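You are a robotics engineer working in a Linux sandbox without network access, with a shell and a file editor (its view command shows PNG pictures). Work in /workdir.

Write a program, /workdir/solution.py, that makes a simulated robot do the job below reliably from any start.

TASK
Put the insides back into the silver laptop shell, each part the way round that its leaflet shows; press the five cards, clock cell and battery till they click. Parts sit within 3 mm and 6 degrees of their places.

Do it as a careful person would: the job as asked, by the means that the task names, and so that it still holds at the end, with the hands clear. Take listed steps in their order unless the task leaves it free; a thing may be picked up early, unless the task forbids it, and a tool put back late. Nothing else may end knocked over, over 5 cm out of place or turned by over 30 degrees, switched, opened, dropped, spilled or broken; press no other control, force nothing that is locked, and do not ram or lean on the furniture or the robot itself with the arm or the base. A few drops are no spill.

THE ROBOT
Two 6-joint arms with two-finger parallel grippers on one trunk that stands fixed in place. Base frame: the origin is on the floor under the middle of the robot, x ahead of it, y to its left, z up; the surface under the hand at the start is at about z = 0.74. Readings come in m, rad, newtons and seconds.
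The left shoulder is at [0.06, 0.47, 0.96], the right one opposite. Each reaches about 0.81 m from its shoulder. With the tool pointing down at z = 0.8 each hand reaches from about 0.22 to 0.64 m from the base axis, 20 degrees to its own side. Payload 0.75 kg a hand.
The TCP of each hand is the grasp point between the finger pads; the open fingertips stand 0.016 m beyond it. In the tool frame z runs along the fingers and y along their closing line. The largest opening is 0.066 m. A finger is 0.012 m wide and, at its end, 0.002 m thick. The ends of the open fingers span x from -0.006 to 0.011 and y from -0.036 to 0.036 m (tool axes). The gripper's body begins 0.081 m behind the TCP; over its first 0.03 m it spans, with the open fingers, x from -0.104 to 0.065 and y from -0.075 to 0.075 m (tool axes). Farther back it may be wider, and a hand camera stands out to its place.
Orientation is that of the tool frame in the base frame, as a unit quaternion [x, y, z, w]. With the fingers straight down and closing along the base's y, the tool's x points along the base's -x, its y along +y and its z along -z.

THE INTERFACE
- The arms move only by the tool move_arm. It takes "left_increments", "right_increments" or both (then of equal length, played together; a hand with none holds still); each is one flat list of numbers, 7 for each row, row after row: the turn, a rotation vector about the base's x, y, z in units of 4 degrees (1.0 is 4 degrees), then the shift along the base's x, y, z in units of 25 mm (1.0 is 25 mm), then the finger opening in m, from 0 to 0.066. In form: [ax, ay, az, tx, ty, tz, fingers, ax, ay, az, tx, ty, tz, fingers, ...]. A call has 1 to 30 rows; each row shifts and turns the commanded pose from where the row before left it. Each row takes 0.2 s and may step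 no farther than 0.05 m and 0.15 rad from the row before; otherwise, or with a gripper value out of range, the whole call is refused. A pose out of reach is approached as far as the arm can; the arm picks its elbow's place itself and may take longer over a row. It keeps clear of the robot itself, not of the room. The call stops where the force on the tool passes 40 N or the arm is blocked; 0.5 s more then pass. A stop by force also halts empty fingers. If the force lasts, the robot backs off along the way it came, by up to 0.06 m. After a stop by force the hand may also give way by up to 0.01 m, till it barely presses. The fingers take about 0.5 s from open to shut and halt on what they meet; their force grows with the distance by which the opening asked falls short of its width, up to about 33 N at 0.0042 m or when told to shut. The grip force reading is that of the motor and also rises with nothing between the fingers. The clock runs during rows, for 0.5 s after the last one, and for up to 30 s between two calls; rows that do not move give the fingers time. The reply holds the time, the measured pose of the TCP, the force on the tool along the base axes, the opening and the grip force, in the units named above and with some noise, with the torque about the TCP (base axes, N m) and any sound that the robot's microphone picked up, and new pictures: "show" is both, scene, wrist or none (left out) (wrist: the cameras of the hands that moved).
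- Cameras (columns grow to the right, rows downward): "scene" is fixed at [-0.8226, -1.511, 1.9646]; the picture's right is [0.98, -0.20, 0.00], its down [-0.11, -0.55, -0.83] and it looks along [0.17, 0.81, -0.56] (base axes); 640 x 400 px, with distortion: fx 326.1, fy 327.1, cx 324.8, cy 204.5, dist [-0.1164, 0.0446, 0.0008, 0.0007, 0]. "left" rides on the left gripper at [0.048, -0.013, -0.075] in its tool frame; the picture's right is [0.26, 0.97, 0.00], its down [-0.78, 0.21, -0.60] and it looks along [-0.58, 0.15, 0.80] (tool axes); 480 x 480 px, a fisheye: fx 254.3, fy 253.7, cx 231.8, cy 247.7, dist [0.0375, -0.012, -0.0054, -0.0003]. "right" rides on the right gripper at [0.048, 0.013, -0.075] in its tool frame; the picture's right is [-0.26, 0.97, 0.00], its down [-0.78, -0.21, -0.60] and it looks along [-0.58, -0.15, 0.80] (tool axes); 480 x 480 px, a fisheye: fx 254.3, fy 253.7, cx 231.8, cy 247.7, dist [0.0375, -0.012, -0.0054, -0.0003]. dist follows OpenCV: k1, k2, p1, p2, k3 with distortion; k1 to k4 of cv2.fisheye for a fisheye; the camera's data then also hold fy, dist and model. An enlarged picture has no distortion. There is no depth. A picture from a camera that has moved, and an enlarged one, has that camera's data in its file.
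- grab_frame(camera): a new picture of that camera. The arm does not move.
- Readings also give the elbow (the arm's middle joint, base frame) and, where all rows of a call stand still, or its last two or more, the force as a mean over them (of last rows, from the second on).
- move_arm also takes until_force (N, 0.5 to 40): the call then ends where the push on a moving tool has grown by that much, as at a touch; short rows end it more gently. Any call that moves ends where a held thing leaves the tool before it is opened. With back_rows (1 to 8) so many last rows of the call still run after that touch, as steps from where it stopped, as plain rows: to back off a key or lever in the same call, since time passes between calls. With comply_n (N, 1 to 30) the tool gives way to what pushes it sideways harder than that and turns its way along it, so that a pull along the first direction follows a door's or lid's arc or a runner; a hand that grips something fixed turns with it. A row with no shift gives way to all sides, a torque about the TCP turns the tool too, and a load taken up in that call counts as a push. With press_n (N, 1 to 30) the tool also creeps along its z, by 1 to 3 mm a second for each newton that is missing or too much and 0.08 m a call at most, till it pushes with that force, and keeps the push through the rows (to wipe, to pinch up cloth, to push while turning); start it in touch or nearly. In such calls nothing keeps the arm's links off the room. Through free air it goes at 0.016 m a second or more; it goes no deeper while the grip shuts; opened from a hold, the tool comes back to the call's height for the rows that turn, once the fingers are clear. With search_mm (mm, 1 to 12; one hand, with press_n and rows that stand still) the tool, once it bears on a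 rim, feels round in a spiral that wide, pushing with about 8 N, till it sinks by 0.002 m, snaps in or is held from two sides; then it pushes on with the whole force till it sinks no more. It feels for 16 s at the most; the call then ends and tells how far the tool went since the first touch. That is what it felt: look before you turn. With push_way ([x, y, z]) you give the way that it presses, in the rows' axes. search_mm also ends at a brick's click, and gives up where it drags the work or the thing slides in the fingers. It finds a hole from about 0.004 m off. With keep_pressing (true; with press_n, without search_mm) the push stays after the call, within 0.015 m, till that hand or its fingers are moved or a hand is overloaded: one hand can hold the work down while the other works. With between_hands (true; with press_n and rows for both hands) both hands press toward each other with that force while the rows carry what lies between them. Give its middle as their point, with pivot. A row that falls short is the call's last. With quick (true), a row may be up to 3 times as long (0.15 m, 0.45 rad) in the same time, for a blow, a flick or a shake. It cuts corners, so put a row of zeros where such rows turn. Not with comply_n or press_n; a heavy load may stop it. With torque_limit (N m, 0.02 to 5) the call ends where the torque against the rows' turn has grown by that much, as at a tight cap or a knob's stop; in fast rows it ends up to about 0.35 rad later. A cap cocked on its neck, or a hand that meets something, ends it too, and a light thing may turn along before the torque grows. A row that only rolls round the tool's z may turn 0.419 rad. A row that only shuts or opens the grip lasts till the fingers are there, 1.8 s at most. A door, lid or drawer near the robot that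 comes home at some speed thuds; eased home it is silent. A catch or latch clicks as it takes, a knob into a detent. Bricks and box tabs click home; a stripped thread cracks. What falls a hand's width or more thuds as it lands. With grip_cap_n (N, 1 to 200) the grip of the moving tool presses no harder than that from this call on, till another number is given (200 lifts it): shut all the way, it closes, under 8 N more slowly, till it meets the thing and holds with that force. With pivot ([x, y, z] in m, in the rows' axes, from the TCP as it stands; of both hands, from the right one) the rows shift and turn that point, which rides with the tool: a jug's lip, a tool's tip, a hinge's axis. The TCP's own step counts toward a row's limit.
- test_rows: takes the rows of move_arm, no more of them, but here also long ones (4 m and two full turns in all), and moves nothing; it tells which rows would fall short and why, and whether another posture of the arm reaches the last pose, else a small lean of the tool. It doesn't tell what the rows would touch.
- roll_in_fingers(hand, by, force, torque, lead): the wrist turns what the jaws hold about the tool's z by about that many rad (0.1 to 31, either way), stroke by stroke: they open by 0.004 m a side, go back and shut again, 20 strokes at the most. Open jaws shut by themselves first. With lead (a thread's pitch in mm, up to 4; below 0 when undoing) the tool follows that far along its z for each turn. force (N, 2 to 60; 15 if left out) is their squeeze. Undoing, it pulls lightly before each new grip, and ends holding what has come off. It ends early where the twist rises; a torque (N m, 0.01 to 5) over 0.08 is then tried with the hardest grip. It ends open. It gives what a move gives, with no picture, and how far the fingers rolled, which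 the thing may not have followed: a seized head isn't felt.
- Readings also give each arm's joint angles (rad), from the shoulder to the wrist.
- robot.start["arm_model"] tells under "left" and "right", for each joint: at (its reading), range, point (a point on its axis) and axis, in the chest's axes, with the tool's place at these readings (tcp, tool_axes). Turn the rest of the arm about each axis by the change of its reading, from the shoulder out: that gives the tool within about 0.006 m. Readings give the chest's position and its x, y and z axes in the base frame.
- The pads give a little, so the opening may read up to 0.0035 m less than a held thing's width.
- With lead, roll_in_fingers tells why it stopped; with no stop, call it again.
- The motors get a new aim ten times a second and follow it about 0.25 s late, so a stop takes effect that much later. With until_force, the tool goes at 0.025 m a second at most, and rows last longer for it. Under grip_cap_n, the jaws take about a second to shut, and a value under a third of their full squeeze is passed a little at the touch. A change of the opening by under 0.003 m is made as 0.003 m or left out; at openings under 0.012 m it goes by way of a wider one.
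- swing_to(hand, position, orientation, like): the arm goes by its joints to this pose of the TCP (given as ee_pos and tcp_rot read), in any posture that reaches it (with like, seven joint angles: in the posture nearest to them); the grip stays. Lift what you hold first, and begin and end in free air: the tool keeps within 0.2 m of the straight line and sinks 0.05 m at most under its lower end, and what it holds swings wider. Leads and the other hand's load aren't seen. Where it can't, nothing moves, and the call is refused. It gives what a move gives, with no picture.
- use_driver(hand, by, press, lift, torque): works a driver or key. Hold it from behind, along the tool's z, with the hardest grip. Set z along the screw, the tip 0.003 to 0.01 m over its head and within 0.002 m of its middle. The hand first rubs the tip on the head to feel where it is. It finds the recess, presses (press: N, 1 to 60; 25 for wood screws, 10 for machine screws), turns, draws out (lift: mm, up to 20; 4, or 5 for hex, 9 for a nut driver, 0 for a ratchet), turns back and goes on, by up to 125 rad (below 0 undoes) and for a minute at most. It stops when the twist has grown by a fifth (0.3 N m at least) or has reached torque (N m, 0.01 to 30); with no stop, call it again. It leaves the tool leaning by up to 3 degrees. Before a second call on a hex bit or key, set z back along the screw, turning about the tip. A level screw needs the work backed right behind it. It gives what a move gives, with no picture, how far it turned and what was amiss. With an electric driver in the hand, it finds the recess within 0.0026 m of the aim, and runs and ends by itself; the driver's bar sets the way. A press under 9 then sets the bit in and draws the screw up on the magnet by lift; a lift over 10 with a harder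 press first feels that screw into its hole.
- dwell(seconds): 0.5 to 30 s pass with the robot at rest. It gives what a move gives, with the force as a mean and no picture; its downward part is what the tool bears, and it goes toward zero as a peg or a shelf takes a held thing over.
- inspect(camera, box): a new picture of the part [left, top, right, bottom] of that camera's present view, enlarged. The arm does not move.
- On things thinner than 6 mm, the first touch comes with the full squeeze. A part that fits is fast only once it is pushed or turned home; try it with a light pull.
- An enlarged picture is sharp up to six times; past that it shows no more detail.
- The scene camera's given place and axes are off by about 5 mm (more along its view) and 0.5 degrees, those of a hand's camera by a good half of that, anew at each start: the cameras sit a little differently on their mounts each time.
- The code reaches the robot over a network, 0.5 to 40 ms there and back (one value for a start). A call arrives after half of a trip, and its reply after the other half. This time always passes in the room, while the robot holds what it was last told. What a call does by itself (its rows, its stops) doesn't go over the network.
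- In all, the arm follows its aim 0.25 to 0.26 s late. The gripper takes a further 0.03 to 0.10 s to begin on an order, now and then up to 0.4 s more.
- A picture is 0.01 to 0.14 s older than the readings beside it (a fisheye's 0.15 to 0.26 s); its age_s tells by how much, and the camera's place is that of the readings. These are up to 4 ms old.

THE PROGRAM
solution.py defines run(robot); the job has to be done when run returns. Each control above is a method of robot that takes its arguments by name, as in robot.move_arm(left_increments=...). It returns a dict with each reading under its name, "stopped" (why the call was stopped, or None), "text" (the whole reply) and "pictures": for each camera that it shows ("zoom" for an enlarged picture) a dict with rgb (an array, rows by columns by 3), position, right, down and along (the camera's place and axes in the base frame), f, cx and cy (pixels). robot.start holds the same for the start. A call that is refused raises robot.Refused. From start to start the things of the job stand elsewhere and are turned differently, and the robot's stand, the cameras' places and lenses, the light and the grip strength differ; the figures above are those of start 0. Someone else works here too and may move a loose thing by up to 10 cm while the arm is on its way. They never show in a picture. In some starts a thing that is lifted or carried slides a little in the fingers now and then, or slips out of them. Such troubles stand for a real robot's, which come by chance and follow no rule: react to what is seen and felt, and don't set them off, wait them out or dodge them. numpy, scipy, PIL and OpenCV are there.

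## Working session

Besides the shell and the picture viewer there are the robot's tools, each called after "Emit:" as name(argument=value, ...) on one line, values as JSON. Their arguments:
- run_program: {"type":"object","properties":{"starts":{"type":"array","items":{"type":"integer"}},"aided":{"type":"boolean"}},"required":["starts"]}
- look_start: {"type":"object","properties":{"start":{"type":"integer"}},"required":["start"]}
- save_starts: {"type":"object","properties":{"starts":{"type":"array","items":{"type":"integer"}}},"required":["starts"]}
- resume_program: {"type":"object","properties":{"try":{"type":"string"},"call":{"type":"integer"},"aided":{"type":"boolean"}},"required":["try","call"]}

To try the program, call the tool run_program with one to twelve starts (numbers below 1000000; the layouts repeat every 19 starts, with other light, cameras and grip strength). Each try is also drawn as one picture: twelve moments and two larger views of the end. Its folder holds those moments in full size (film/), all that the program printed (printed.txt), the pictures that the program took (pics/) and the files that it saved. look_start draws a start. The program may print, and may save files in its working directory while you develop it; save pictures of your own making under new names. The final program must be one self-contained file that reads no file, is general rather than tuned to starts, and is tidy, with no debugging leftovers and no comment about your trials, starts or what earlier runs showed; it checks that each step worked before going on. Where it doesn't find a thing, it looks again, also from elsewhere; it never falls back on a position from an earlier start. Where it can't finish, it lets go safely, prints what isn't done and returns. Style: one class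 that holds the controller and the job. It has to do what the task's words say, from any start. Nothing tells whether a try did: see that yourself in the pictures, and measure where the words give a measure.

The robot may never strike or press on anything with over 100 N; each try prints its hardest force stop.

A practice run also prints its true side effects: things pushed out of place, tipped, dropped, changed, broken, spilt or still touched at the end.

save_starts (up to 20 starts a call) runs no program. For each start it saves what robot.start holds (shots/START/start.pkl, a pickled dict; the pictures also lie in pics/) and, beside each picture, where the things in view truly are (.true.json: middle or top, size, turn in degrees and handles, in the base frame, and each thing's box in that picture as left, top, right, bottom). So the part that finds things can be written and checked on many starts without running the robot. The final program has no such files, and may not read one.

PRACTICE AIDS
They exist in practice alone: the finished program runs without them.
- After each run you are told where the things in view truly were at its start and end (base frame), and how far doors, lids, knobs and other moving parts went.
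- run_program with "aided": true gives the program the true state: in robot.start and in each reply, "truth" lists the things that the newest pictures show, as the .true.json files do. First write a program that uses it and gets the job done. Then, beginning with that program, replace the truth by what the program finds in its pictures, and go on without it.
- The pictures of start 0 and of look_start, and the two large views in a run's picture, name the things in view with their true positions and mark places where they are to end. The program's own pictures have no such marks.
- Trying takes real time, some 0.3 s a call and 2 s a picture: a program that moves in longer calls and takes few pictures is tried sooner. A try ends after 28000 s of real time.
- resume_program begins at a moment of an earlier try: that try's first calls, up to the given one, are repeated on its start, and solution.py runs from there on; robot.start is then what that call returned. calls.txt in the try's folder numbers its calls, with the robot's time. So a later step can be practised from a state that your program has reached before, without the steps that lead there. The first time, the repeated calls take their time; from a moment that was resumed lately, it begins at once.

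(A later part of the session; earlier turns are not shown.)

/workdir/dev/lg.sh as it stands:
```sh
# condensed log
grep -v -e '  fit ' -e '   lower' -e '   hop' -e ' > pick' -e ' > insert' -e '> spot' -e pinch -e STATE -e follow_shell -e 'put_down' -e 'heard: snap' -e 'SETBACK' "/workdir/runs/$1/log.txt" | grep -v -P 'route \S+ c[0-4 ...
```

```bash
cd /workdir; cat src/q_handle.py
```

```text
    # Taking parts and putting them down.

    def middle(self, part, place=None):
        return apply(part.pose if place is None else place, UP * part.solids[0].high)

    def span(self, part):
        return .03 + 2 * norm(corners(part.solids)[:, :2]).max()

    def examine(self, part, wish=None):
        """Takes a close look at a part where it is thought to be; gives the view if it is there."""
        views = self.masked([self.look(self.middle(part), self.span(part) + .08 * bool(part.lying), wish=wish)], part)
        found = self.recognise(part.kind, part.pose, views, .012 if part.kind in PLATES else .005, refit)
        if found.quality > .55:
            self.update(part, found.pose)
            return views[0]

    def update(self, thing, place):
        """Notes a new pose of a thing, and of the parts that it holds."""
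        change = place @ inverse(thing.pose)
        for member in self.assembly(thing):
            member.pose = squared(change @ member.pose)

    def locate(self, part):
        """Finds a part: where it was last seen, else round about there, else anywhere on the table."""
        if part.pose is not None and (self.examine(part) or part.lying and self.examine(part, (60, 10))):
            return
        if part.lying:
            self.flatten(part, part.lying.pose)
        if part.pose is not None and self.spot(part, [self.overview(*part.pose[:2, 3])]) and self.examine(part):
            return
        self.sweep()
        if part.pose is None or not self.examine(part):
            part.pose = None
            raise RuntimeError('it was not found')

    def pair_off(self, part):
        """Of two like parts that are both loose, gives each the place that is its own or, if they are alike, the nearer one."""
        twins = [other for other in self.parts if other.kind == part.kind and not other.placed and other.pose is not None]
        if len(twins) < 2:
            return
        if part.kind == 'hinge':
            swap = 0
            for wish in (0, 5), (70, 15), (-70, 15):
                for twin, sign in zip(twins, (1, -1)):
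                    view = self.examine(twin, wish)
                    if view:
                        swap += sign * handedness(view, twin.pose)
                    else:
                        self.locate(twin)
                if abs(swap) > 4:
                    break
        else:
            first, second = ((twin.base.pose @ twin.home - twin.pose)[:2, 3] for twin in twins)
            apart = (twins[0].pose - twins[1].pose)[:2, 3]
            swap = -apart @ (first - second + apart) * (part.kind == 'speaker')
        if swap > 0:
            twins[0].pose, twins[1].pose = twins[1].pose, twins[0].pose

    def follow_shell(self, point):
        """Measures the shell near a point; where it has moved far, finds it anew."""
        try:
            self.register(self.shell, self.look(point, .24))
        except RuntimeError:
            before = self.shell.pose
            view = self.look(before[:3, 3], .46)
            for _, x, y, yaw in search('shell', survey(view, view.point, .36, .003), 3):
                self.update(self.shell, flat(x, y, 0, wrap(2 * (yaw - yaw_of(before))) / 2) @ pose(UP * self.table, before[:3, :3]))
                with suppress(RuntimeError):
                    self.register(self.shell, view)
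                    return
            self.update(self.shell, before)

    def register(self, base, view, without=None):
        """Measures the shell or the board, with all that it holds, afresh in a view; gives its pose as it appears there."""
        members, before = self.assembly(base, without), base.pose
        focus = before @ pose(apply(inverse(before), view.point) * (1, 1, 0))
        solids = [solid for member in members for solid in moved(member.solids, inverse(focus) @ member.pose)
                  if solid.outline.min(0).max() < view.size and solid.outline.max(0).min() > -view.size]
        for error in (2 * MM, 8 * MM):
            found = fit(solids, focus, self.masked([view], *members), [error, error, .0015, .006, .006, 6 * error], 2 * error)
            if found.quality > .5 and found.count > 25:
                break
        else:
            raise RuntimeError('the %s is not where it was' % base.kind)
        change = inverse(focus) @ found.pose
        self.update(self.shell, focus @ flat(*change[:2, 3], 0, yaw_of(change)) @ inverse(focus) @ self.shell.pose)
        return found.pose @ inverse(focus) @ before

    def pinch(self, hand, part):
        self.play(hand, [], opening=0, wait=1, grip_cap_n=HANDLING[part.kind].squeeze)
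        return self.reading[hand + '_finger_gap']

    def measure_hold(self, hand, error):
        """Looks how the held part lies in the fingers."""
        hold, tip = self.held[hand], self.tip(hand)
        view = self.snapshot(hand, self.middle(hold.part, tip @ hold.place), self.span(hold.part))
        found = refit(hold.part.solids, tip @ hold.place, [view], doubts(hold.part.kind, error, error, .08, .08), 2 * error)
        if found.quality > .45:
            hold.place = inverse(tip) @ found.pose
        elif not hold.part.lying:
            raise RuntimeError('it is not in the fingers as it should be')

    def pick(self, part, leg):
        hand = leg.hand
        gaps = np.minimum(leg.width + MM * np.array([14, 10, 7, 5, 3.5]), WIDEST)
        rooms = clearance(apply(part.pose @ leg.tip, np.array([gripper(gap) for gap in gaps])) + UP * 2 * MM, self.things(part), 1.5 * MM)
        opening = max(gaps[rooms.argmax()], .012)
        depth = min(corners(part.solids)[:, 2].max() - leg.tip[2, 3], .014)
        self.travel(hand, shifted(part.pose @ leg.tip, UP * (depth + .014)), opening=opening, wait=3)
        view = self.snapshot(hand, self.middle(part), self.span(part))
        found = refit(part.solids, part.pose, self.masked([view], part), doubts(part.kind, .003, .002, .02, .04))
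        if found.quality > (.35 if part.lying else .5):
            self.update(part, found.pose)
        elif not leg.rough:
            raise RuntimeError('it has moved')
        goal = part.pose @ leg.tip
        touch = self.hover(hand, shifted(goal, UP * max(depth + .003, .006)))
        stop = -2.5 * MM * (part.kind in CARDS and part.pose[2, 3] < self.table + PEDESTAL - 3 * MM)
        height = self.lower(hand, goal, stop, depth if opening < leg.width + .006 else -2 * MM, touch)
        if not stop - MM < height < 2.5 * MM:
            self.hop(hand, goal, 3 * MM)
            self.lower(hand, goal, stop, -2 * MM, touch)
        gap = self.pinch(hand, part)
        if not max(.002, leg.width - (.025 if leg.rough else .008)) < gap < leg.width + .005:
            self.release(hand, opening)
            raise RuntimeError('the fingers missed it')
        place = inverse(self.tip(hand)) @ part.pose
        place[1, 3] = inverse(leg.tip)[1, 3]
        self.held[hand], part.placed = SimpleNamespace(part=part, place=place, width=min(leg.width, gap + .0035)), False

    def lose(self, hand):
        hold, self.held[hand] = self.held[hand], None
        place = self.tip(hand) @ hold.place
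        hold.part.pose = flat(*place[:2, 3], self.surface(place[:3, 3], hold.part), yaw_of(place))
        raise RuntimeError('it slipped out of the fingers')

    def release(self, hand, opening=None):
        """Opens the fingers a little and draws them up."""
        hold, self.held[hand] = self.held[hand], None
        if hold:
            hold.part.pose = self.tip(hand) @ hold.place
        self.play(hand, [], opening=opening or max(hold.width + .0035, .012), wait=2, grip_cap_n=200)
        tip = self.tip(hand)
        self.move(hand, shifted(tip, UP * .006), pace=.002)
        self.move(hand, self.raised(hand, self.tip(hand), tip[2, 3] + .03), pace=.01)

    def put_down(self, hand, place):
        part, tip = self.held[hand].part, place @ inverse(self.held[hand].place)
        self.travel(hand, shifted(tip, UP * .012))
        self.lower(hand, place, -.01, 0, self.hover(hand, shifted(tip, UP * .005)))
        self.release(hand)
        if part.lying:
            part.pose = flat(*part.pose[:2, 3], place[2, 3], yaw_of(part.pose))

    def insert(self, hand, home):
        """Brings the held part over its place, lines the two up by sight and feels it in."""
        hold = self.held[hand]
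        part, handling = hold.part, HANDLING[hold.part.kind]
        target, part.clicks = part.base.pose @ home, self.clicks
        self.travel(hand, shifted(target @ inverse(hold.place), UP * .026), wait=3)
        self.measure_hold(hand, .002)
        view = self.snapshot(hand, target[:3, 3], max(self.span(part) + .04, .13))
        view = hide(view, [apply(self.tip(hand) @ hold.place, corners([solid])) for solid in part.solids])
        goal = self.register(part.base, view) @ home
        touch = self.hover(hand, shifted(goal @ inverse(hold.place), UP * (handling.rim + 4.5 * MM)))
        height = top = self.lower(hand, goal, -.004, handling.rim, touch)
        depth, overhang = handling.rim - handling.drop, -apply(inverse(hold.place), gripper(hold.width))[:, 2].min()
        for count in range(1, 13):
            if height < max(handling.drop + .35 * depth, overhang + .9 * MM) or height < top - .7 * depth:
                break
            spot = nudged(goal, .3 * MM * np.sqrt(count) * np.array([np.cos(2.4 * count), np.sin(2.4 * count), 0, 0, 0, 0]))
            self.hop(hand, spot, 3.5 * MM)
            top, height = max(top, height), self.lower(hand, spot, -.004, height, touch)
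        if part.lying:
            self.lay_down(hand)
        else:
            self.release(hand)

    def inspect(self, part):
        """Looks at a part and at what it sits on; tells whether it is in its place.
        A small part that will not click takes two views to show its height and tilt."""
        views, miss, play = [], inverse(part.base.pose @ part.home) @ part.pose, 1.25 if part.placed else 1
        seats = [flat(0, 0, 0, yaw * DEG) for yaw in EQUAL_TURNS.get(part.kind, [0])]
        seat = min(seats, key=lambda seat: abs(yaw_of(inverse(seat) @ miss)))
        for wish in None, (90, 20):
            view = self.look(self.middle(part), self.span(part) + .03, wish=wish)
            local = self.register(part.base, view, part)
            views += self.masked([view], part)
            views[-1].camera = inverse(local @ part.home) @ view.camera
            fits = [method(part.solids, guess, views, doubts(part.kind, .003, .003, .08, .08), .005)
                    for method, guess in ((fit, seat), (refit, miss))]
            found = max(fits, key=lambda found: found.quality * found.count)
            miss = found.pose if found.quality > .5 else miss
            askew = abs(yaw_of(inverse(seat) @ miss)) * (part.kind != 'cell')
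            height = apply(miss, level(part.solids[0], 0))[:, 2].max()
            part.placed = (found.quality > .5 and norm(miss[:2, 3]) < 2.2 * MM * play and askew < 4 * DEG * play
                           and height < (5.8 if part.kind == 'battery' else 3.2) * MM * play)
            if part.placed and part.kind in (*CLICKING, *PLATES, 'board') or found.quality > .75 and norm(miss[:2, 3]) > 4 * MM:
                break
        self.update(part, part.base.pose @ part.home @ (flat(*miss[:2, 3], 0, yaw_of(miss)) if part.placed else miss))
        return part.placed

    def loose(self, without):
        return [part for part in self.parts if part is not without and not part.placed and part.pose is not None]

    def put_aside(self, part, point):
        self.locate(part)
        if part.kind not in PINCHES:
            raise RuntimeError('the %s is in its way' % part.kind)
        self.fetch(part, point)

    def make_room(self, part):
        """Puts aside the loose part that lies nearest to one that is hemmed in."""
        point = part.pose[:3, 3]
        others = [other for other in self.loose(part) if other.kind in PINCHES and norm(other.pose[:3, 3] - point) < .24]
        if not others:
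            raise RuntimeError('there is no way to bring it to its place')
        self.put_aside(min(others, key=lambda other: norm(other.pose[:3, 3] - point)), point)

    def clear_place(self, part):
        """Puts aside the loose parts that lie where one belongs."""
        own = part.lying or part
        home = part.base.pose @ own.home
        for other in self.loose(part):
            if clearance(apply(home, footprint(own.solids))[None] - UP * .02, [other])[0] < -2 * MM:
                self.put_aside(other, home[:3, 3])

    def fetch(self, part, away=None):
        """One leg of a part's way: takes it and puts it in its place or, failing that, somewhere better."""
        leg = self.plan(part, away)
        if not leg:
            if away is not None:
                raise RuntimeError('the %s is in its way' % part.kind)
            return self.make_room(part)
        self.pick(part, leg)
        hand, hold = leg.hand, self.held[leg.hand]
        if leg.towed:
            self.move(hand, *flat(0, 0, .004) @ self.tow_path(part, leg.relay) @ inverse(hold.place), pace=.008)
            return self.release(hand)
        self.move(hand, shifted(self.tip(hand), UP * .02), pace=.005)
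        if not leg.rough:
            self.measure_hold(hand, .003)
            options = ways(part.kind, [shifted(inverse(hold.place), UP * .9 * MM)], [hold.width], [0])
            leg = self.route(part, options, np.where(np.array(HANDS) == hand, 0, np.inf)[:, None], away)
        if not np.isfinite(leg.cost):
            self.put_down(hand, part.pose)
        elif leg.relay is not None:
            self.put_down(hand, leg.relay)
        else:
            self.insert(hand, leg.home)
            self.inspect(part)

    def press(self, part):
        """Presses a part down with the shut fingers, harder and harder, until it clicks."""
        options = [part.pose @ pose(UP * corners(part.solids)[:, 2].max(), tool_axes(heading * DEG, lean * DEG))
                   for heading in range(0, 360, 30) for lean in range(-18, 49, 6)]
        tips = np.array([shifted(tip, UP * abs(tip[2, 0]) * 5 * MM) for tip in options])
        free = clearance(apply(tips, gripper(0)), self.things(part)) > 2 * MM
        costs = np.array([self.strain(hand, tips) + 4 * tips[:, 2, 0] ** 2 + np.where(free, 0, np.inf) for hand in HANDS])
        if not np.isfinite(costs).any():
            raise RuntimeError('it cannot be reached to press it')
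        hand, tip = HANDS[costs.argmin() // len(tips)], tips[costs.argmin() % len(tips)]
        self.travel(hand, shifted(tip, UP * .02), opening=0, grip_cap_n=10)
        self.hover(hand, shifted(tip, UP * .003))
        for force in (8, 13, 19, 25, 30):
            stopped = self.send(hand, [self.aim[hand]] * 8, dict(press_n=force, push_way=[0, 0, -1]))
            part.clicked = self.clicks > part.clicks
            if stopped or part.clicked:
                break
        self.move(hand, shifted(self.tip(hand), UP * .02), pace=.005)
        if not part.clicked:
            raise RuntimeError('it did not click')
```

```bash
cd /workdir; cat src/r_plates.py src/z_job.py dev/dbg.py dev/job.py dev/full1.py dev/mk.sh
```

```text
    # The caddy and the drive.

    def easiest(self, part, paths, costs, gap, margin):
        """Out of some paths for the fingertips, the easiest that an arm can follow without touching other things."""
        totals = []
        for hand in HANDS:
            smooth = np.abs(np.diff(self.solve(hand, paths), axis=1)).max((1, 2)) < 1.2
            totals.append(np.where(smooth, self.strain(hand, paths).mean(1) + costs, np.inf))
        for index in np.argsort(totals, axis=None)[:np.isfinite(totals).sum()]:
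            hand, choice = divmod(index, len(paths))
            if clearance(apply(paths[choice], gripper(gap)), self.things(part), margin).min() >= margin:
                return SimpleNamespace(hand=HANDS[hand], choice=choice, path=paths[choice], cost=totals[hand][choice], gap=gap)

    def floor_plan(self, part):
        """A function that tells how far points x + i y lie from other things, and one that tells how far from the mat's edge."""
        step, maps = .002, np.zeros((2, 900, 900), np.uint8)
        for thing in self.things(part):
            for solid in thing.solids:
                cv2.fillConvexPoly(maps[0], np.int32(np.rint((apply(thing.pose, level(solid, 0))[:, :2] + (0, .9)) / step)), 1)
        cv2.fillConvexPoly(maps[1], np.int32((self.mat + (0, .9)) / step), 1)
        maps = [cv2.distanceTransform(mask, cv2.DIST_L2, 5) * step for mask in (1 - maps[0], maps[1])]
        return [lambda points, image=image: image[tuple(np.clip(np.rint(np.array([points.imag + .9, points.real]) / step), 0, 899).astype(int))]
                for image in maps]

    def berths(self, part):
        """Poses along the shell's rim where a plate can be tipped up, each with the easiest way to do that."""
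        (length, _, _), (paths, costs), found = PLATES[part.kind], levers(part.kind, 15), []
        paths = np.concatenate([flat(-.006, 0, 0) @ paths[:, :1], paths], 1)
        for side, (out, along) in enumerate([(.185, .1225), (.1225, .185)] * 2):
            for across in np.arange(.004 - along, along - .004, .012):
                place, grip = (self.shell.pose @ flat(0, 0, 0, side * np.pi / 2) @ flat(-out - length / 2, y, 0)
                               for y in (across, np.clip(across, .028 - along, along - .028)))
                if clearance(apply(place, footprint(part.solids))[None], self.things(part, self.shell))[0] > .004:
                    way = self.easiest(part, grip @ paths, costs, WIDEST, 1.5 * MM)
                    if way:
                        way.place, way.grip, way.cost = place, grip, way.cost + 4 * max(0, abs(across) + .06 - along) / .06
                        found.append(way)
        return found

    def pushing(self, part, side, places, heights):
        """The easiest way, if any, to push a plate toward a side, through poses that are turned to that side."""
        length, _, gap = halves(part.kind, side)
        rears = np.array([places[0] @ flat(-.005, 0, 0), *places]) @ flat(-length, 0, 0)
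        for shut in (False, True)[:1 + (norm(rears[-1, :3, 3] - rears[0, :3, 3]) < .09)]:
            tips, costs = pushers(part.kind, heights, shut)
            way = self.easiest(part, rears @ tips[:, None], costs, 0 if shut else gap, .6 * MM)
            if way:
                way.places = places
                return way

    def next_push(self, part, berths):
        """The first of the fewest steady pushes that take a plate to a berth, from a search over places scattered on the mat."""
        room, inland = self.floor_plan(part)
        outline = np.concatenate([np.linspace(a, b, 8, endpoint=False) for a, b in pairwise(
            np.array([(1, 1), (-1, 1), (-1, -1), (1, -1), (1, 1)]) * PLATES[part.kind][:2] / 2 @ (1, 1j))])
        known = np.array([(complex(*place[:2, 3]), yaw_of(place)) for place in (part.pose, *(berth.place for berth in berths))])
        random = np.random.default_rng(0).random((3, 90000))
        nodes = np.c_[.15 + .55 * random[0] + 1.4j * (random[1] - .5), 2 * np.pi * random[2]]
        edge = .3 * PLATES[part.kind][0]
        nodes = nodes[inland(nodes[:, 0]) > edge]
        for point in outline:
            nodes = nodes[room(nodes[:, 0] + np.exp(1j * nodes[:, 1]) * point) > .007]
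        detour = np.abs(nodes[:, 0] - known[0, 0]) + np.abs(nodes[:, :1] - known[1:, 0]).min(1)
        nodes = np.vstack([known, nodes[np.argsort(detour * random[0, :len(nodes)] ** .3)[:2000]]])
        ends = np.array([berth.cost / 3 for berth in berths])
        remaining = np.r_[0, ends, 1 + (3 * np.abs(nodes[len(known):, :1] - known[1:, 0]) + ends).min(1)]

        tips = np.concatenate([pushers(part.kind, (4.5,), shut)[0] for shut in (False, True)])
        places = level_poses(nodes[:, 0], np.exp(1j * nodes[:, 1]), self.table)[:, None]
        able = np.array([np.hstack([self.allowed(hand, places @ flat(0, 0, 0, side * np.pi / 2) @ flat(-halves(part.kind, side)[0], 0, 0) @ tips)
                                    for hand in HANDS]) for side in range(4)])
        queue, firsts, waiting = [(0, 0, 0, 0)], [None] * len(nodes), np.ones(len(nodes), bool)
        while queue:
            _, cost, here, before = heappop(queue)
            if not waiting[here]:
                continue
            way, angle = twist(nodes[before], nodes[here])
            side, across, _ = thrust(part.kind, way, angle)
            positions, headings = glide(nodes[before], way, angle, np.linspace(0, 1, int(abs(way) / .012) + 2))
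            push = here and self.pushing(part, side, level_poses(positions, headings * 1j ** side, self.table) @ flat(0, across, 0), (4.5, 7))
            if push is None:
                continue
            firsts[here], waiting[here] = firsts[before] or push, False
            if 0 < here < len(known):
                return firsts[here]
            way, angle = twist(nodes[here], nodes)
            side, across, slip = thrust(part.kind, way, angle)
            totals = cost + 1 + 3 * np.abs(way) + .5 * slip ** 2
            near = np.flatnonzero((slip < 1) & (np.abs(way) < .2) & waiting)
            near = near[(able[side[near], here] & able[side[near], near]).any(1)]
            positions, headings = glide(nodes[here], way[near], angle[near], np.linspace(0, 1, 11))
            rooms = room(positions[..., None] + headings[..., None] * outline).min(2)
            free = ((rooms >= np.minimum(np.linspace(rooms[:, 0], rooms[:, -1], 11).T - .002, .005)).all(1) & (rooms[:, 1:-2] > 0).all(1)
                    & (inland(positions) >= np.minimum(inland(positions[:, :1]), .9 * edge)).all(1))
            for index in near[free]:
                heappush(queue, (totals[index] + remaining[index], totals[index], index, here))

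    def shove(self, part, way):
        hand, first, places = way.hand, way.path[0], way.places
        self.travel(hand, shifted(first, UP * .025), opening=way.gap, grip_cap_n=200)
        touch = self.hover(hand, shifted(first, UP * .012))
        if self.lower(hand, first, 0, -1, touch) > 3 * MM:
            self.withdraw(hand)
            raise RuntimeError('the fingers met something beside it')
        self.move(hand, *way.path[1:], pace=.007, push=.7 * places[len(places) // 2, :3, 0], free=False)
        self.withdraw(hand, -.004 * places[-1, :3, 0])
        self.update(part, places[-1] @ inverse(places[0]) @ part.pose)

    def withdraw(self, hand, back=(0, 0, 0)):
        tip = shifted(self.tip(hand), back)
        self.move(hand, shifted(tip, UP * .004), self.raised(hand, tip, tip[2, 3] + .03), pace=.006)

    def stand_up(self, part, berth):
        """Presses a plate against the shell with one finger's pad and tips it up on to its foot."""
        hand, ahead = berth.hand, berth.place[:3, 0]
        path = berth.grip @ levers(part.kind, 2)[0][berth.choice]
        offset = (part.pose - berth.place)[:3, 3] * (1, 1, 0)
        path = flat(*(offset - ahead * (offset @ ahead))) @ path
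        first = shifted(path[0], ahead * (offset @ ahead - .006))
        self.travel(hand, shifted(first, UP * .025), opening=WIDEST, grip_cap_n=200)
        self.lower(hand, first, 0, -1, self.hover(hand, shifted(first, UP * .012)))
        self.move(hand, path[0], pace=.003, push=2 * ahead, free=False, wait=2)
        miss = (self.tip(hand) - path[0])[:3, 3]
        if abs(miss @ ahead) > .007:
            self.withdraw(hand, -.004 * ahead)
            raise RuntimeError('it does not lie against the shell')
        angles = np.radians(np.arange(2, 91, 2))[:, None]
        along, onward = ahead * np.cos(angles) - UP * np.sin(angles), ahead * np.sin(angles) + UP * np.cos(angles)
        push = along * np.interp(angles, np.radians([0, 60, 80, 90]), [3.5, 6, 5, 2]) + onward * np.cos(angles)
        self.play(hand, [self.solve(hand, shifted(tip, miss * (1, 1, 0))) for tip in path[1:]], push=push, free=False, wait=2)
        self.move(hand, shifted(self.tip(hand), UP * .012), pace=.002)
        self.withdraw(hand)
        kind, lying = part.kind, flat(*offset) @ berth.place
        part.lying = SimpleNamespace(kind=kind, solids=part.solids, home=part.home, pose=lying)
        part.kind = 'upright ' + kind
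        part.solids = SHAPES[part.kind]
        part.home = part.home @ flat(-SHORT[kind], 0, 0) @ tipped(kind, SLANT) @ upright(kind)
        part.pose = shifted(lying, -ahead * (offset @ ahead + PLATES[kind][2])) @ tipped(kind, np.pi / 2) @ upright(kind)
        before = self.shell.pose
        self.follow_shell(part.pose[:3, 3] + .1 * ahead)
        part.pose = self.shell.pose @ inverse(before) @ part.pose

    def flatten(self, part, place):
        vars(part).update(vars(part.lying), pose=place, lying=None)

    def lay_down(self, hand):
        """With a plate's foot on the ground, lets its other end down on the lower finger and draws that out from under it."""
        hold, tip, gap = self.held[hand], self.tip(hand), .05
        part, kind = hold.part, hold.part.lying.kind
        place = tip @ hold.place @ inverse(upright(kind)) @ inverse(tipped(kind, SLANT))
        place = flat(*place[:2, 3], self.table + .004, yaw_of(place)) @ flat(min(SHORT[kind], .006), 0, 0)
        paths, costs = [], []
        for side, lean, last in product(SIDES, (0, 15, -15, 30), np.arange(2, 22, 1.5)):
            axes = turn([0, SLANT - np.pi / 2, 0]) @ tool_axes(side * np.pi / 2, lean * DEG)
            under = turn([0, SLANT, 0]) @ (.013, 0, gap / 2)
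            way = [pose(apply(tipped(kind, angle), (-PLATES[kind][0] / 2, 0, 0)) + under, axes) for angle in np.radians(np.linspace(26, last, 5))]
            paths.append(place @ np.array(way + [shifted(way[-1], (-out, 0, 0)) for out in (.008, .016, .024)]))
            costs.append(last / 3 + 4 * norm(turn_vector(paths[-1][0, :3, :3] @ tip[:3, :3].T)))
        costs = np.where(np.isfinite(self.strain(hand, np.array(paths)).sum(1)), costs, np.inf)
        room = [cost if np.isinf(cost) else cost + 5e3 * (.0015 - clearance(apply(path, gripper(gap)), self.things(), .0015).min())
                for cost, path in zip(costs, paths)]
        self.held[hand] = None
        self.flatten(part, place)
        self.play(hand, [], opening=gap, wait=3, grip_cap_n=200)
        self.move(hand, *paths[np.argmin(room)], pace=.004)
        self.withdraw(hand)

    def nudge(self, part):
        """Pushes a plate that lies on or near its place toward it, from the side where it stands out most."""
        home, best = part.base.pose @ part.home, []
        if abs(yaw_of(inverse(home) @ part.pose)) > 30 * DEG:
            raise RuntimeError('it lies across the shell')
        for side in range(4):
            frame, (length, width, _) = flat(0, 0, 0, side * np.pi / 2), halves(part.kind, side)
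            rear = apply(inverse(home @ frame) @ part.pose @ frame, [(-length, -width, 0), (-length, width, 0)])
            out, across, height = -length - rear[:, 0].min(), rear[:, 1].mean(), max(0, rear[:, 2].mean())
            best.append((min(out, .003) + height / 2, side, home @ frame @ [flat(x, across, height) for x in np.linspace(-out, .002, 5)]))
        way = self.pushing(part, *max(best)[1:], (3, 4, 5, 6, 7, 8))
        if not way:
            raise RuntimeError('the fingers have no room to push it home')
        self.shove(part, way)

    def coax(self, part):
        """One step for a plate that lies flat."""
        if np.all(np.abs(apply(inverse(self.shell.pose), part.pose[:3, 3])[:2]) < (.185, .1225)):
            self.nudge(part)
            self.inspect(part)
            return
        berths = self.berths(part)
        for berth in berths:
            miss = inverse(berth.place) @ part.pose
            if miss[0, 3] > -.015 and abs(miss[1, 3]) < .007 and abs(yaw_of(miss)) < 6 * DEG:
                return self.stand_up(part, berth)
        way = berths and self.next_push(part, berths)
        return self.shove(part, way) if way else self.make_room(part)

    # The job.

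    def done(self, part):
        return part.placed and (part.clicked or part.kind not in CLICKING)

    def let_go(self):
        """Puts down whatever is held, where it was taken from, and lifts the hands."""
        for hand in HANDS:
            with suppress(*self.troubles):
                if self.held[hand]:
                    self.put_down(hand, self.held[hand].part.pose)
            with suppress(*self.troubles):
                if self.held[hand]:
                    self.release(hand)
                elif self.tip(hand)[2, 3] < self.table + .04:
                    self.withdraw(hand)

    def recover(self, part):
        """After a setback: frees the hands and looks how things stand."""
        self.let_go()
        with suppress(*self.troubles):
            home = (part.base.pose @ part.home)[:3, 3]
            self.follow_shell((self.shell.pose[:3, 3] + 2 * home) / 3)
            if part.pose is not None and not part.lying and norm(part.pose[:2, 3] - home[:2]) < .008:
                self.inspect(part)

    def work_on(self, part):
        """Goes on with one part until it is done or has had too many setbacks."""
        setbacks, (attempts, patience) = 0, (32, 8) if part.kind in PLATES or part.lying else (10, 4)
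        for _ in range(attempts):
            try:
                if part.placed and setbacks != 2:
                    self.press(part)
                else:
                    part.trouble = 'it would not go into its place'
                    self.clear_place(part)
                    self.pair_off(part)
                    self.locate(part)
                    (self.coax if part.kind in PLATES else self.fetch)(part)
            except self.troubles as trouble:
                part.trouble, setbacks = str(trouble), setbacks + 1
                self.recover(part)
            if self.done(part) or setbacks >= patience or part.pose is None:
                return

    def review(self):
        """Looks again at the parts that are neither latched nor covered."""
        for part in self.parts:
            if part.placed and part.kind not in (*CLICKING, *sum(UNDER.values(), [])):
                part.trouble = 'it has not stayed in its place'
                with suppress(*self.troubles):
                    self.inspect(part)

    def assemble(self):
        self.calibrate()
        for _ in range(3):
            self.sweep()
            for part in self.parts:
                if not self.done(part) and all(other.placed for other in self.parts if other.kind in UNDER.get(part.kind, [])):
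                    if part.kind == 'caddy':
                        self.sweep()
                    self.work_on(part)
            self.review()
            if all(map(self.done, self.parts)):
                break

    def run(self):
        try:
            self.assemble()
        except self.troubles as trouble:
            print('The work broke off: %s.' % trouble)
        self.let_go()
        for hand in HANDS:
            with suppress(*self.troubles):
                self.travel(hand, PARKED[hand], opening=WIDEST)
        for part in self.parts:
            if not self.done(part):
                print('Not done: the %s (%s).' % (part.kind, part.trouble))


def run(robot):
    LaptopAssembler(robot).run()

import pickle,time,os,sys,traceback
np.set_printoptions(precision=1,suppress=True,linewidth=220)
LOG=open('log.txt','w');VIEWS=[];NC=[0];VERB=[0];LOC=[0];LIMIT=[1800,700];LAST=[0]
def log(*a): print(NC[0],*a,file=LOG,flush=True)
def pack(v):
    d=dict(vars(v));d.pop('plan',0);d['image']=(np.clip(np.exp(v.image[...,:3])-14+.5,0,255).astype(np.uint8),v.image[...,3]>.5);return d
class Spy:
    def __init__(s,r): s.r=r;s.start=r.start;s.Refused=r.Refused;s.truth=[]
    def __getattr__(s,k):
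        def f(**kw):
            if NC[0]>LIMIT[0] or time.process_time()>LIMIT[1]: print('WATCHDOG');raise KeyboardInterrupt
            NC[0]+=1;o=getattr(s.r,k)(**kw);s.truth=o.get('truth') or s.truth
            if o.get('stopped'): log('   STOPPED',o['stopped'])
            for l in o['text'].split('\n'):
                if l.strip() and not l.startswith(('clock','left_','right_','chest ','left joints','right joints','stopped','stops so')) and k not in('inspect','grab_frame'): log('   TEXT',l[:300])
            return o
        return f
def d6(d): return '[%.1f %.1f %.1f | %.1f %.1f %.1f]'%(*d[:3]*1e3,*d[3:]/DEG)
_fit=fit;QUIET=[0]
def fit(solids,guess,views,doubt,error=4*MM):
    f=LAST[0]=_fit(solids,guess,views,doubt,error)
    if not QUIET[0]:
        k=([k for k,s in SHAPES.items() if len(s)==len(solids) and s[0].high==solids[0].high and np.allclose(np.ptp(s[0].outline,axis=0),np.ptp(solids[0].outline,axis=0))]+['?'])[0]
        log('     fit',k,'q%.2f n%d'%(f.quality,f.count),d6(difference(inverse(guess)@f.pose,np.eye(4))),'z%.1f'%(f.pose[2,3]*1e3-740))
        pickle.dump((NC[0],k,[pack(v) for v in views],solids,guess,f.pose,doubt,error),open('fit%04d_%d.pkl'%(NC[0],len(VIEWS)),'wb'));VIEWS.append(0)
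    return f
def trace(a,name,show=None,quiet=False):
    f=getattr(a,name)
    def g(*x,**k):
        log(' >',name,*[getattr(v,'kind',v) for v in x if isinstance(v,str) or hasattr(v,'kind')]) if not show else 0
        QUIET[0]+=quiet
        try: r=f(*x,**k)
        except RuntimeError as e: log('  SETBACK in',name,e);raise
        finally: QUIET[0]-=quiet
        if show and show(r,*x): log('  ',name,show(r,*x))
        return r
    setattr(a,name,g)
def save(a,tag):
    pickle.dump(({k:v for k,v in vars(a).items() if k not in('robot','reading','troubles') and not callable(v)},NC[0]),open('state%04d.pkl'%NC[0],'wb'));log('STATE',tag,'t=%.0f cpu=%.0f'%(a.reading['clock'],time.process_time()))
def begin(robot,state=None):
    spy=Spy(robot)
    if state:
        d,n=pickle.load(open('/workdir/runs/'+state,'rb'));NC[0]=n
        a=LaptopAssembler(SimpleNamespace(Refused=robot.Refused,start=pickle.load(open('/workdir/shots/0/start.pkl','rb'))));vars(a).update(d);a.robot=spy;a.reading=robot.start
    else: a=LaptopAssembler(spy)
    for p in a.parts: p.solids=SHAPES[p.kind]
    for n in('calibrate','sweep','spot'): trace(a,n,quiet=True)
    for n in('pick','insert','put_down','stand_up','lay_down','nudge','review','follow_shell'): trace(a,n)
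    ch=a.chart
    a.chart=lambda V:(pickle.dump(([pack(v) for v in V],NC[0],a.shell.pose,spy.truth),open('V%04d.pkl'%NC[0],'wb')),ch(V))
    lo=a.locate
    def locate(p):
        save(a,p.kind);QUIET[0]+=p.kind not in('hinge','upright caddy','upright drive')
        try: lo(p)
        except RuntimeError as e: log('  SETBACK in locate',e);raise
        finally: QUIET[0]=0
        log('  at',d6(difference(p.pose,flat(0,0,.74))),*[(t['centre'],t['yaw'],t['tilt']) for t in spy.truth if p.kind.split()[-1] in t['name']])
    a.locate=locate
    trace(a,'shove',lambda r,p,w:'%s %.1f to %s'%(w.hand,norm((w.places[-1]-w.places[0])[:3,3])*1e3,d6(difference(p.pose,flat(0,0,.74)))))
    trace(a,'make_room')
    lg=a.let_go
    a.let_go=lambda:(log('LETGO',traceback.format_exc().strip().split('\n')[-1][:200]),lg())
    trace(a,'route',lambda r,p,*x:'%s c%.1f %s w%.0f tip%s lean%.0f %s'%(p.kind,r.cost,r.hand,r.width*1e3,r.tip[:3,3]*1e3,np.degrees(np.arcsin(r.tip[2,0])),'' if r.relay is None else 'RELAY %s %s'%(d6(difference(r.relay,flat(0,0,.74))),'TOW' if r.towed else 'ROUGH' if r.rough else '')))
    trace(a,'pinch',lambda r,h,p:'gap %.1f F %.1f'%(r*1e3,a.reading[h+'_finger_force']))
    trace(a,'lower',lambda r,h,g,*x:'h %.1f miss %s bear %.1f/%.1f'%(r*1e3,a.steering(h,g)[0]*1e3,a.bearing(h),x[-1]))
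    st=a.steering;last=[0]
    def steering(h,g):
        r=st(h,g)
        if VERB[0] and last[0]!=NC[0]: last[0]=NC[0];log('       .',r[0]*1e3,'%.1f'%a.bearing(h))
        return r
    a.steering=steering
    trace(a,'hop',lambda r,h,g,*x:'miss %s'%(a.steering(h,g)[0]*1e3))
    trace(a,'press',lambda r,p:'%s %s'%(p.kind,p.clicked))
    trace(a,'inspect',lambda r,p:'%s %s %s'%(p.kind,r,d6(difference(LAST[0].pose,np.eye(4)))+d6(difference(inverse(p.base.pose@p.home)@p.pose,np.eye(4)))))
    trace(a,'register',lambda r,*x:LOC.__setitem__(0,r) or '')
    return a
def report(a):
    save(a,'end');print('t=%.0f'%a.reading['clock'],'NOT DONE:',[(p.kind,p.trouble) for p in a.parts if not a.done(p)])
def job(a,parts):
    for p in parts:
        if p.kind=='caddy' and FRESH[0]: a.sweep()
        if not a.done(p): a.work_on(p)
    report(a)
FRESH=[1]
def run(robot):
    a=begin(robot)
    try: a.run()
    except KeyboardInterrupt: pass
    report(a)
cd /workdir; cat src/[a-z]_*.py "$@" > solution.py; python3 -m py_compile solution.py && wc -l solution.py
```

```bash
cd /workdir; bash dev/lg.sh 056_start8 150 | tail -120
```

```text
82   at [252.8 500.5 -0.3 | -0.5 0.7 -72.4] ([0.259, 0.497, 0.745], -73.0, 0)
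114    inspect blower True [-0.5 0.1 0.0 | -0.9 0.6 0.3][-0.5 0.1 -0.0 | 0.0 -0.0 0.3]
116   at [315.5 -410.7 -0.0 | 0.1 0.2 51.9] ([0.311, -0.412, 0.747], 51.0, 0)
147    inspect jack True [0.3 0.4 0.1 | 0.2 0.1 0.1][0.3 0.4 0.0 | -0.0 0.0 0.1]
149   at [321.4 316.0 -1.9 | -0.2 0.1 -113.6] ([0.325, 0.313, 0.748], -114.0, 0) ([0.297, -0.494, 0.744], -173.0, 0)
183    inspect board True [-0.1 -0.4 -0.3 | -0.0 -0.6 0.0][-0.1 -0.4 0.0 | 0.0 0.0 0.0]
185   at [532.2 -467.6 13.7 | 0.3 0.0 3.9] ([0.528, -0.47, 0.755], 3.0, 0)
216    inspect chip True [0.4 -0.1 -0.7 | 0.2 -0.5 -0.0][0.4 -0.1 0.0 | -0.0 -0.0 -0.0]
218   at [568.7 263.9 -5.1 | 1.6 -1.3 -163.2] ([0.571, 0.258, 0.745], -164.0, 3)
228    route pipe c4.0 left w8 tip[-10.8  28.7   4.3] lean3 RELAY [393.2 259.8 -0.2 | -0.0 0.0 -87.1] 
249   at [393.9 260.5 -6.6 | 2.4 2.7 -87.9] ([0.398, 0.256, 0.743], -88.0, 5)
282    inspect pipe True [0.7 0.5 -1.6 | -1.0 -1.5 -0.2][0.7 0.6 0.0 | -0.0 -0.0 -0.2]
284   at [518.6 -271.4 12.4 | -0.1 0.5 -86.1] ([0.517, -0.275, 0.754], -87.0, 0) ([0.52, -0.339, 0.754], 93.0, 0)
313    inspect memory True [-0.5 -0.2 1.6 | -0.7 0.8 -0.2][-0.5 -0.2 0.0 | -0.0 0.0 -0.2]
317    press memory True
319   at [523.1 -336.5 12.4 | -0.2 -0.5 93.8] ([0.371, -0.042, 0.754], -88.0, 0) ([0.52, -0.339, 0.754], 93.0, 0)
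329    route memory c7.8 right w30 tip[ 0.1 -0.2 -1.2] lean-0 RELAY [352.3 -154.8 3.9 | -0.0 -0.0 -147.5] 
345   at [351.2 -155.4 4.1 | 0.0 -0.3 -146.7] ([0.371, -0.042, 0.754], -88.0, 0) ([0.351, -0.158, 0.745], -147.0, 0)
369    inspect memory True [0.1 -0.3 1.5 | 0.8 0.4 0.2][0.1 -0.3 0.0 | 0.0 -0.0 0.2]
373    press memory True
375   at [435.6 -405.1 13.2 | -0.0 -0.0 0.0]
401    inspect cell True [0.4 -0.2 2.2 | 0.0 0.2 -90.0][0.4 -0.2 0.0 | 0.0 0.0 -90.0]
410    press cell True
412   at [431.6 -342.4 12.9 | 0.2 0.0 94.0]
446    inspect modem True [0.4 0.0 1.9 | 1.1 -0.8 0.1][0.4 0.0 0.0 | -0.0 -0.0 0.1]
453    press modem True
455   at [427.0 -277.7 12.6 | 0.2 0.5 -86.0]
481    inspect radio True [0.4 -0.0 1.1 | -0.4 0.7 0.5][0.4 -0.0 0.0 | -0.0 -0.0 0.5]
487    press radio True
489   at [531.5 -399.2 11.9 | -0.3 0.3 -86.0] ([0.528, -0.402, 0.754], -87.0, 0)
529    inspect storage True [-0.1 0.2 1.6 | -0.8 0.6 0.5][-0.1 0.2 -0.0 | -0.0 0.0 0.5]
535    press storage True
537   at [302.4 -493.4 -0.5 | 0.9 -0.5 -172.5] ([0.297, -0.494, 0.744], -173.0, 0)
575    inspect port True [0.3 -0.3 0.3 | 0.1 0.1 0.1][0.3 -0.3 0.0 | -0.0 0.0 0.1]
577   at [225.7 -480.0 -0.5 | -0.9 -0.2 -25.2] ([0.221, -0.48, 0.744], -26.0, 0)
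577    route reader c4.8 right w33 tip[-8.7 -4.   4.5] lean24 RELAY [354.2 -174.1 3.9 | -0.0 0.0 -57.1] 
613    inspect reader True [-0.4 0.2 -0.1 | -0.0 0.4 -0.3][-0.4 0.2 0.0 | -0.0 0.0 -0.3]
613  > sweep
651   at [557.2 515.8 -2.3 | -0.5 0.5 -75.8] ([0.563, 0.51, 0.745], -76.0, 0)
656    shove left 163.8 to [395.2 495.6 -2.3 | -0.5 0.6 -93.8]
658   at [394.0 496.9 -2.2 | -0.7 0.7 -93.6] ([0.4, 0.492, 0.745], -94.0, 0)
663    shove left 159.2 to [355.1 343.9 -2.2 | -0.6 0.8 -107.3]
665   at [366.4 339.3 -1.7 | -0.5 0.8 -107.4] ([0.37, 0.335, 0.745], -108.0, 0)
672    shove left 140.5 to [324.2 205.1 -1.7 | -0.6 0.6 -87.1]
674   at [338.1 210.2 -1.1 | -0.6 0.3 -93.8] ([0.341, 0.208, 0.745], -94.0, 0)
679    shove left 65.0 to [273.3 214.7 -1.1 | -0.7 0.3 -88.7]
681   at [272.4 213.1 -1.2 | -0.8 0.5 -88.4] ([0.276, 0.211, 0.745], -89.0, 0)
681  > stand_up caddy
695   at [275.5 168.1 -0.3 | -0.0 -0.0 -87.1] ([0.278, 0.166, 0.775], 92.0, 90)
695    route upright caddy c0.5 left w9 tip[-0.  -0.3 49. ] lean12 
703    route upright caddy c0.2 left w9 tip[ 0.1 -4.1 50.2] lean13 
722  > lay_down left
727    inspect caddy True [-0.0 0.6 0.0 | -0.3 -0.3 -0.1][-0.0 0.6 0.0 | 0.0 -0.0 -0.1]
729   at [291.8 -313.2 -1.3 | 0.0 0.3 87.4] ([0.289, -0.315, 0.747], -93.0, 0)
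734    shove right 43.1 to [299.3 -270.7 -1.3 | -0.0 0.3 93.2]
737   at [291.7 -271.1 -0.9 | -0.0 -0.2 93.2] ([0.29, -0.273, 0.747], -87.0, 0)
737  > stand_up drive
751   at [287.2 -210.5 -0.1 | 0.0 0.0 92.6] ([0.287, -0.211, 0.804], 92.0, 90)
751    route upright drive c0.4 right w13 tip[ -0.    0.1 104.5] lean6 
760    route upright drive c0.2 right w13 tip[ -0.1  -1.  104.5] lean8 
872  > lay_down right
877    inspect drive False [-12.2 0.2 -0.9 | 0.1 0.1 -0.5][-12.2 0.2 -0.9 | 0.1 0.1 -0.5]
879   at [354.4 -148.3 2.3 | -0.2 0.2 92.1] ([0.354, -0.151, 0.751], -89.0, 0)
879  > nudge drive
884    shove right 14.7 to [353.8 -133.6 2.3 | -0.2 0.2 92.1]
886    inspect drive True [-0.3 0.2 -0.5 | -0.2 -0.0 0.2][-0.2 0.2 0.0 | 0.0 -0.0 0.2]
888   at [570.3 -182.6 -0.2 | -0.1 -0.1 -20.9] ([0.57, -0.186, 0.746], -22.0, 0) ([0.692, -0.396, 0.746], -83.0, 0)
888    route speaker c4.9 right w38 tip[ 0.4 -0.   7.5] lean18 RELAY [438.3 8.4 3.8 | -0.0 0.0 32.7] 
896    route speaker c4.2 right w38 tip[0.9 0.1 9. ] lean21 RELAY [438.3 8.4 3.8 | -0.0 0.0 32.7] 
916   at [439.0 9.4 3.9 | 0.2 -0.2 33.0] ([0.441, 0.007, 0.75], 32.0, 0) ([0.692, -0.396, 0.746], -83.0, 0)
960    inspect speaker True [0.2 0.3 -0.1 | 0.4 0.1 179.7][0.2 0.3 0.0 | 0.0 -0.0 179.7]
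962   at [694.7 -391.1 -0.5 | -0.2 -0.0 -82.3] ([0.44, 0.107, 0.75], 92.0, 0) ([0.692, -0.396, 0.746], -83.0, 0)
996    inspect speaker True [0.3 0.9 0.6 | 4.1 -1.0 -0.4][0.3 0.9 0.0 | 0.0 -0.0 -0.4]
1000   at [583.9 31.1 0.3 | -0.1 -0.2 -74.9] ([0.585, 0.025, 0.749], -75.0, 0)
1035    inspect battery True [-0.8 0.4 1.4 | -1.0 -0.1 -0.2][-0.9 0.5 0.0 | 0.0 -0.0 -0.1]
1044    press battery True
1054   at [767.3 390.4 -1.9 | -0.0 -0.3 38.9] ([0.771, 0.383, 0.766], 38.0, 0)
1062   at [601.0 402.9 -2.0 | 0.3 0.4 82.3] ([0.606, 0.396, 0.766], -98.0, 0) ([0.771, 0.383, 0.766], 38.0, 0)
1097    inspect hinge True [-0.2 -0.6 -0.6 | 0.5 0.4 -0.4][-0.2 -0.6 -0.0 | -0.0 0.0 -0.4]
1099   at [767.7 390.3 -2.1 | -0.0 -0.3 38.9] ([0.771, 0.383, 0.766], 38.0, 0)
1099    route hinge c16.6 left w15 tip[12.4 -0.7 28.3] lean-42 RELAY [499.5 -68.0 -0.2 | -0.0 0.0 2.6] ROUGH
1121  > sweep
1159 LETGO RuntimeError: it was not found
1161  > review
1166    inspect jack True [-0.1 0.2 0.0 | 0.5 -0.2 -0.1][-0.1 0.2 -0.0 | -0.0 -0.0 -0.1]
1172    inspect pipe True [0.7 0.1 -1.8 | -1.2 -1.3 -0.3][0.7 0.1 0.0 | -0.0 0.0 -0.2]
1178    inspect port True [0.1 0.2 0.3 | 0.2 0.5 0.0][0.1 0.2 0.0 | 0.0 0.0 -0.0]
1182    inspect reader True [0.3 0.3 -0.4 | 1.2 0.1 -0.2][0.3 0.3 0.0 | -0.0 0.0 -0.3]
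1186    inspect caddy True [0.3 0.1 -0.2 | -0.7 -0.3 0.1][0.3 0.0 -0.0 | 0.0 0.0 0.1]
1189    inspect drive True [-0.6 -0.2 -0.5 | 0.1 -0.3 0.2][-0.6 -0.2 -0.0 | 0.0 0.0 0.2]
1194    inspect speaker True [-0.1 0.3 -0.2 | 1.3 0.8 179.9][-0.1 0.3 0.0 | -0.0 -0.0 179.9]
1200    inspect speaker True [0.1 1.5 1.6 | 5.1 0.1 -0.2][0.1 1.5 0.0 | -0.0 0.0 -0.2]
1206    inspect hinge True [-0.2 -0.7 -0.8 | 0.4 0.4 -0.4][-0.2 -0.7 0.0 | 0.0 0.0 -0.4]
1206  > sweep
1243  > sweep
1279 LETGO RuntimeError: it was not found
1281  > review
1286    inspect jack True [0.2 0.5 0.1 | 0.2 0.1 0.1][0.2 0.5 0.0 | 0.0 0.0 0.1]
1292    inspect pipe True [0.6 -0.0 -1.7 | -1.2 -1.4 -0.2][0.6 0.0 0.0 | -0.0 -0.0 -0.2]
1298    inspect port True [0.4 0.3 0.5 | 0.4 0.6 -0.1][0.4 0.3 0.0 | -0.0 0.0 -0.1]
1302    inspect reader True [0.4 0.4 -0.3 | 1.1 0.3 -0.3][0.4 0.4 0.0 | -0.0 0.0 -0.3]
1306    inspect caddy True [0.2 0.0 -0.3 | -1.0 0.0 -0.0][0.2 0.0 0.0 | 0.0 0.0 -0.0]
1309    inspect drive True [-0.4 -0.4 -0.8 | -0.2 -0.1 0.3][-0.4 -0.4 0.0 | -0.0 -0.0 0.3]
1314    inspect speaker True [0.0 0.3 -0.3 | 0.7 1.2 180.0][0.1 0.3 0.0 | -0.0 0.0 180.0]
1320    inspect speaker True [0.1 1.6 1.9 | 5.4 0.2 -0.2][0.1 1.6 0.0 | -0.0 -0.0 -0.2]
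1326    inspect hinge True [-0.1 -0.6 -0.5 | 0.4 0.3 -0.3][-0.1 -0.6 0.0 | 0.0 0.0 -0.3]
1326  > sweep
1363  > sweep
1399 LETGO RuntimeError: it was not found
1401  > review
1406    inspect jack True [0.2 0.5 0.1 | 0.1 0.4 0.0][0.2 0.5 0.0 | -0.0 -0.0 0.0]
1412    inspect pipe True [0.7 -0.0 -1.7 | -1.1 -1.4 -0.2][0.6 -0.0 -0.0 | 0.0 0.0 -0.2]
1418    inspect port True [0.4 0.3 0.3 | 0.3 0.6 -0.1][0.4 0.3 0.0 | -0.0 -0.0 -0.1]
1422    inspect reader True [0.4 0.3 -0.5 | 1.0 0.3 -0.2][0.4 0.3 -0.0 | 0.0 0.0 -0.3]
1426    inspect caddy True [0.2 0.1 -1.1 | -0.7 0.2 0.0][0.2 0.1 0.0 | -0.0 -0.0 0.0]
1429    inspect drive True [-0.5 -0.3 -0.9 | -0.0 -0.3 0.3][-0.5 -0.3 0.0 | -0.0 0.0 0.3]
1434    inspect speaker True [-0.1 0.2 -0.3 | -1.4 -1.6 -179.9][-0.1 0.2 0.0 | -0.0 0.0 -179.9]
1440    inspect speaker True [0.1 1.4 1.4 | 5.0 -0.1 -0.4][0.1 1.3 -0.0 | -0.0 0.0 -0.5]
1446    inspect hinge True [-0.2 -0.7 -0.9 | 0.5 0.6 -0.3][-0.2 -0.7 0.0 | 0.0 -0.0 -0.3]
1446 LETGO NoneType: None
```

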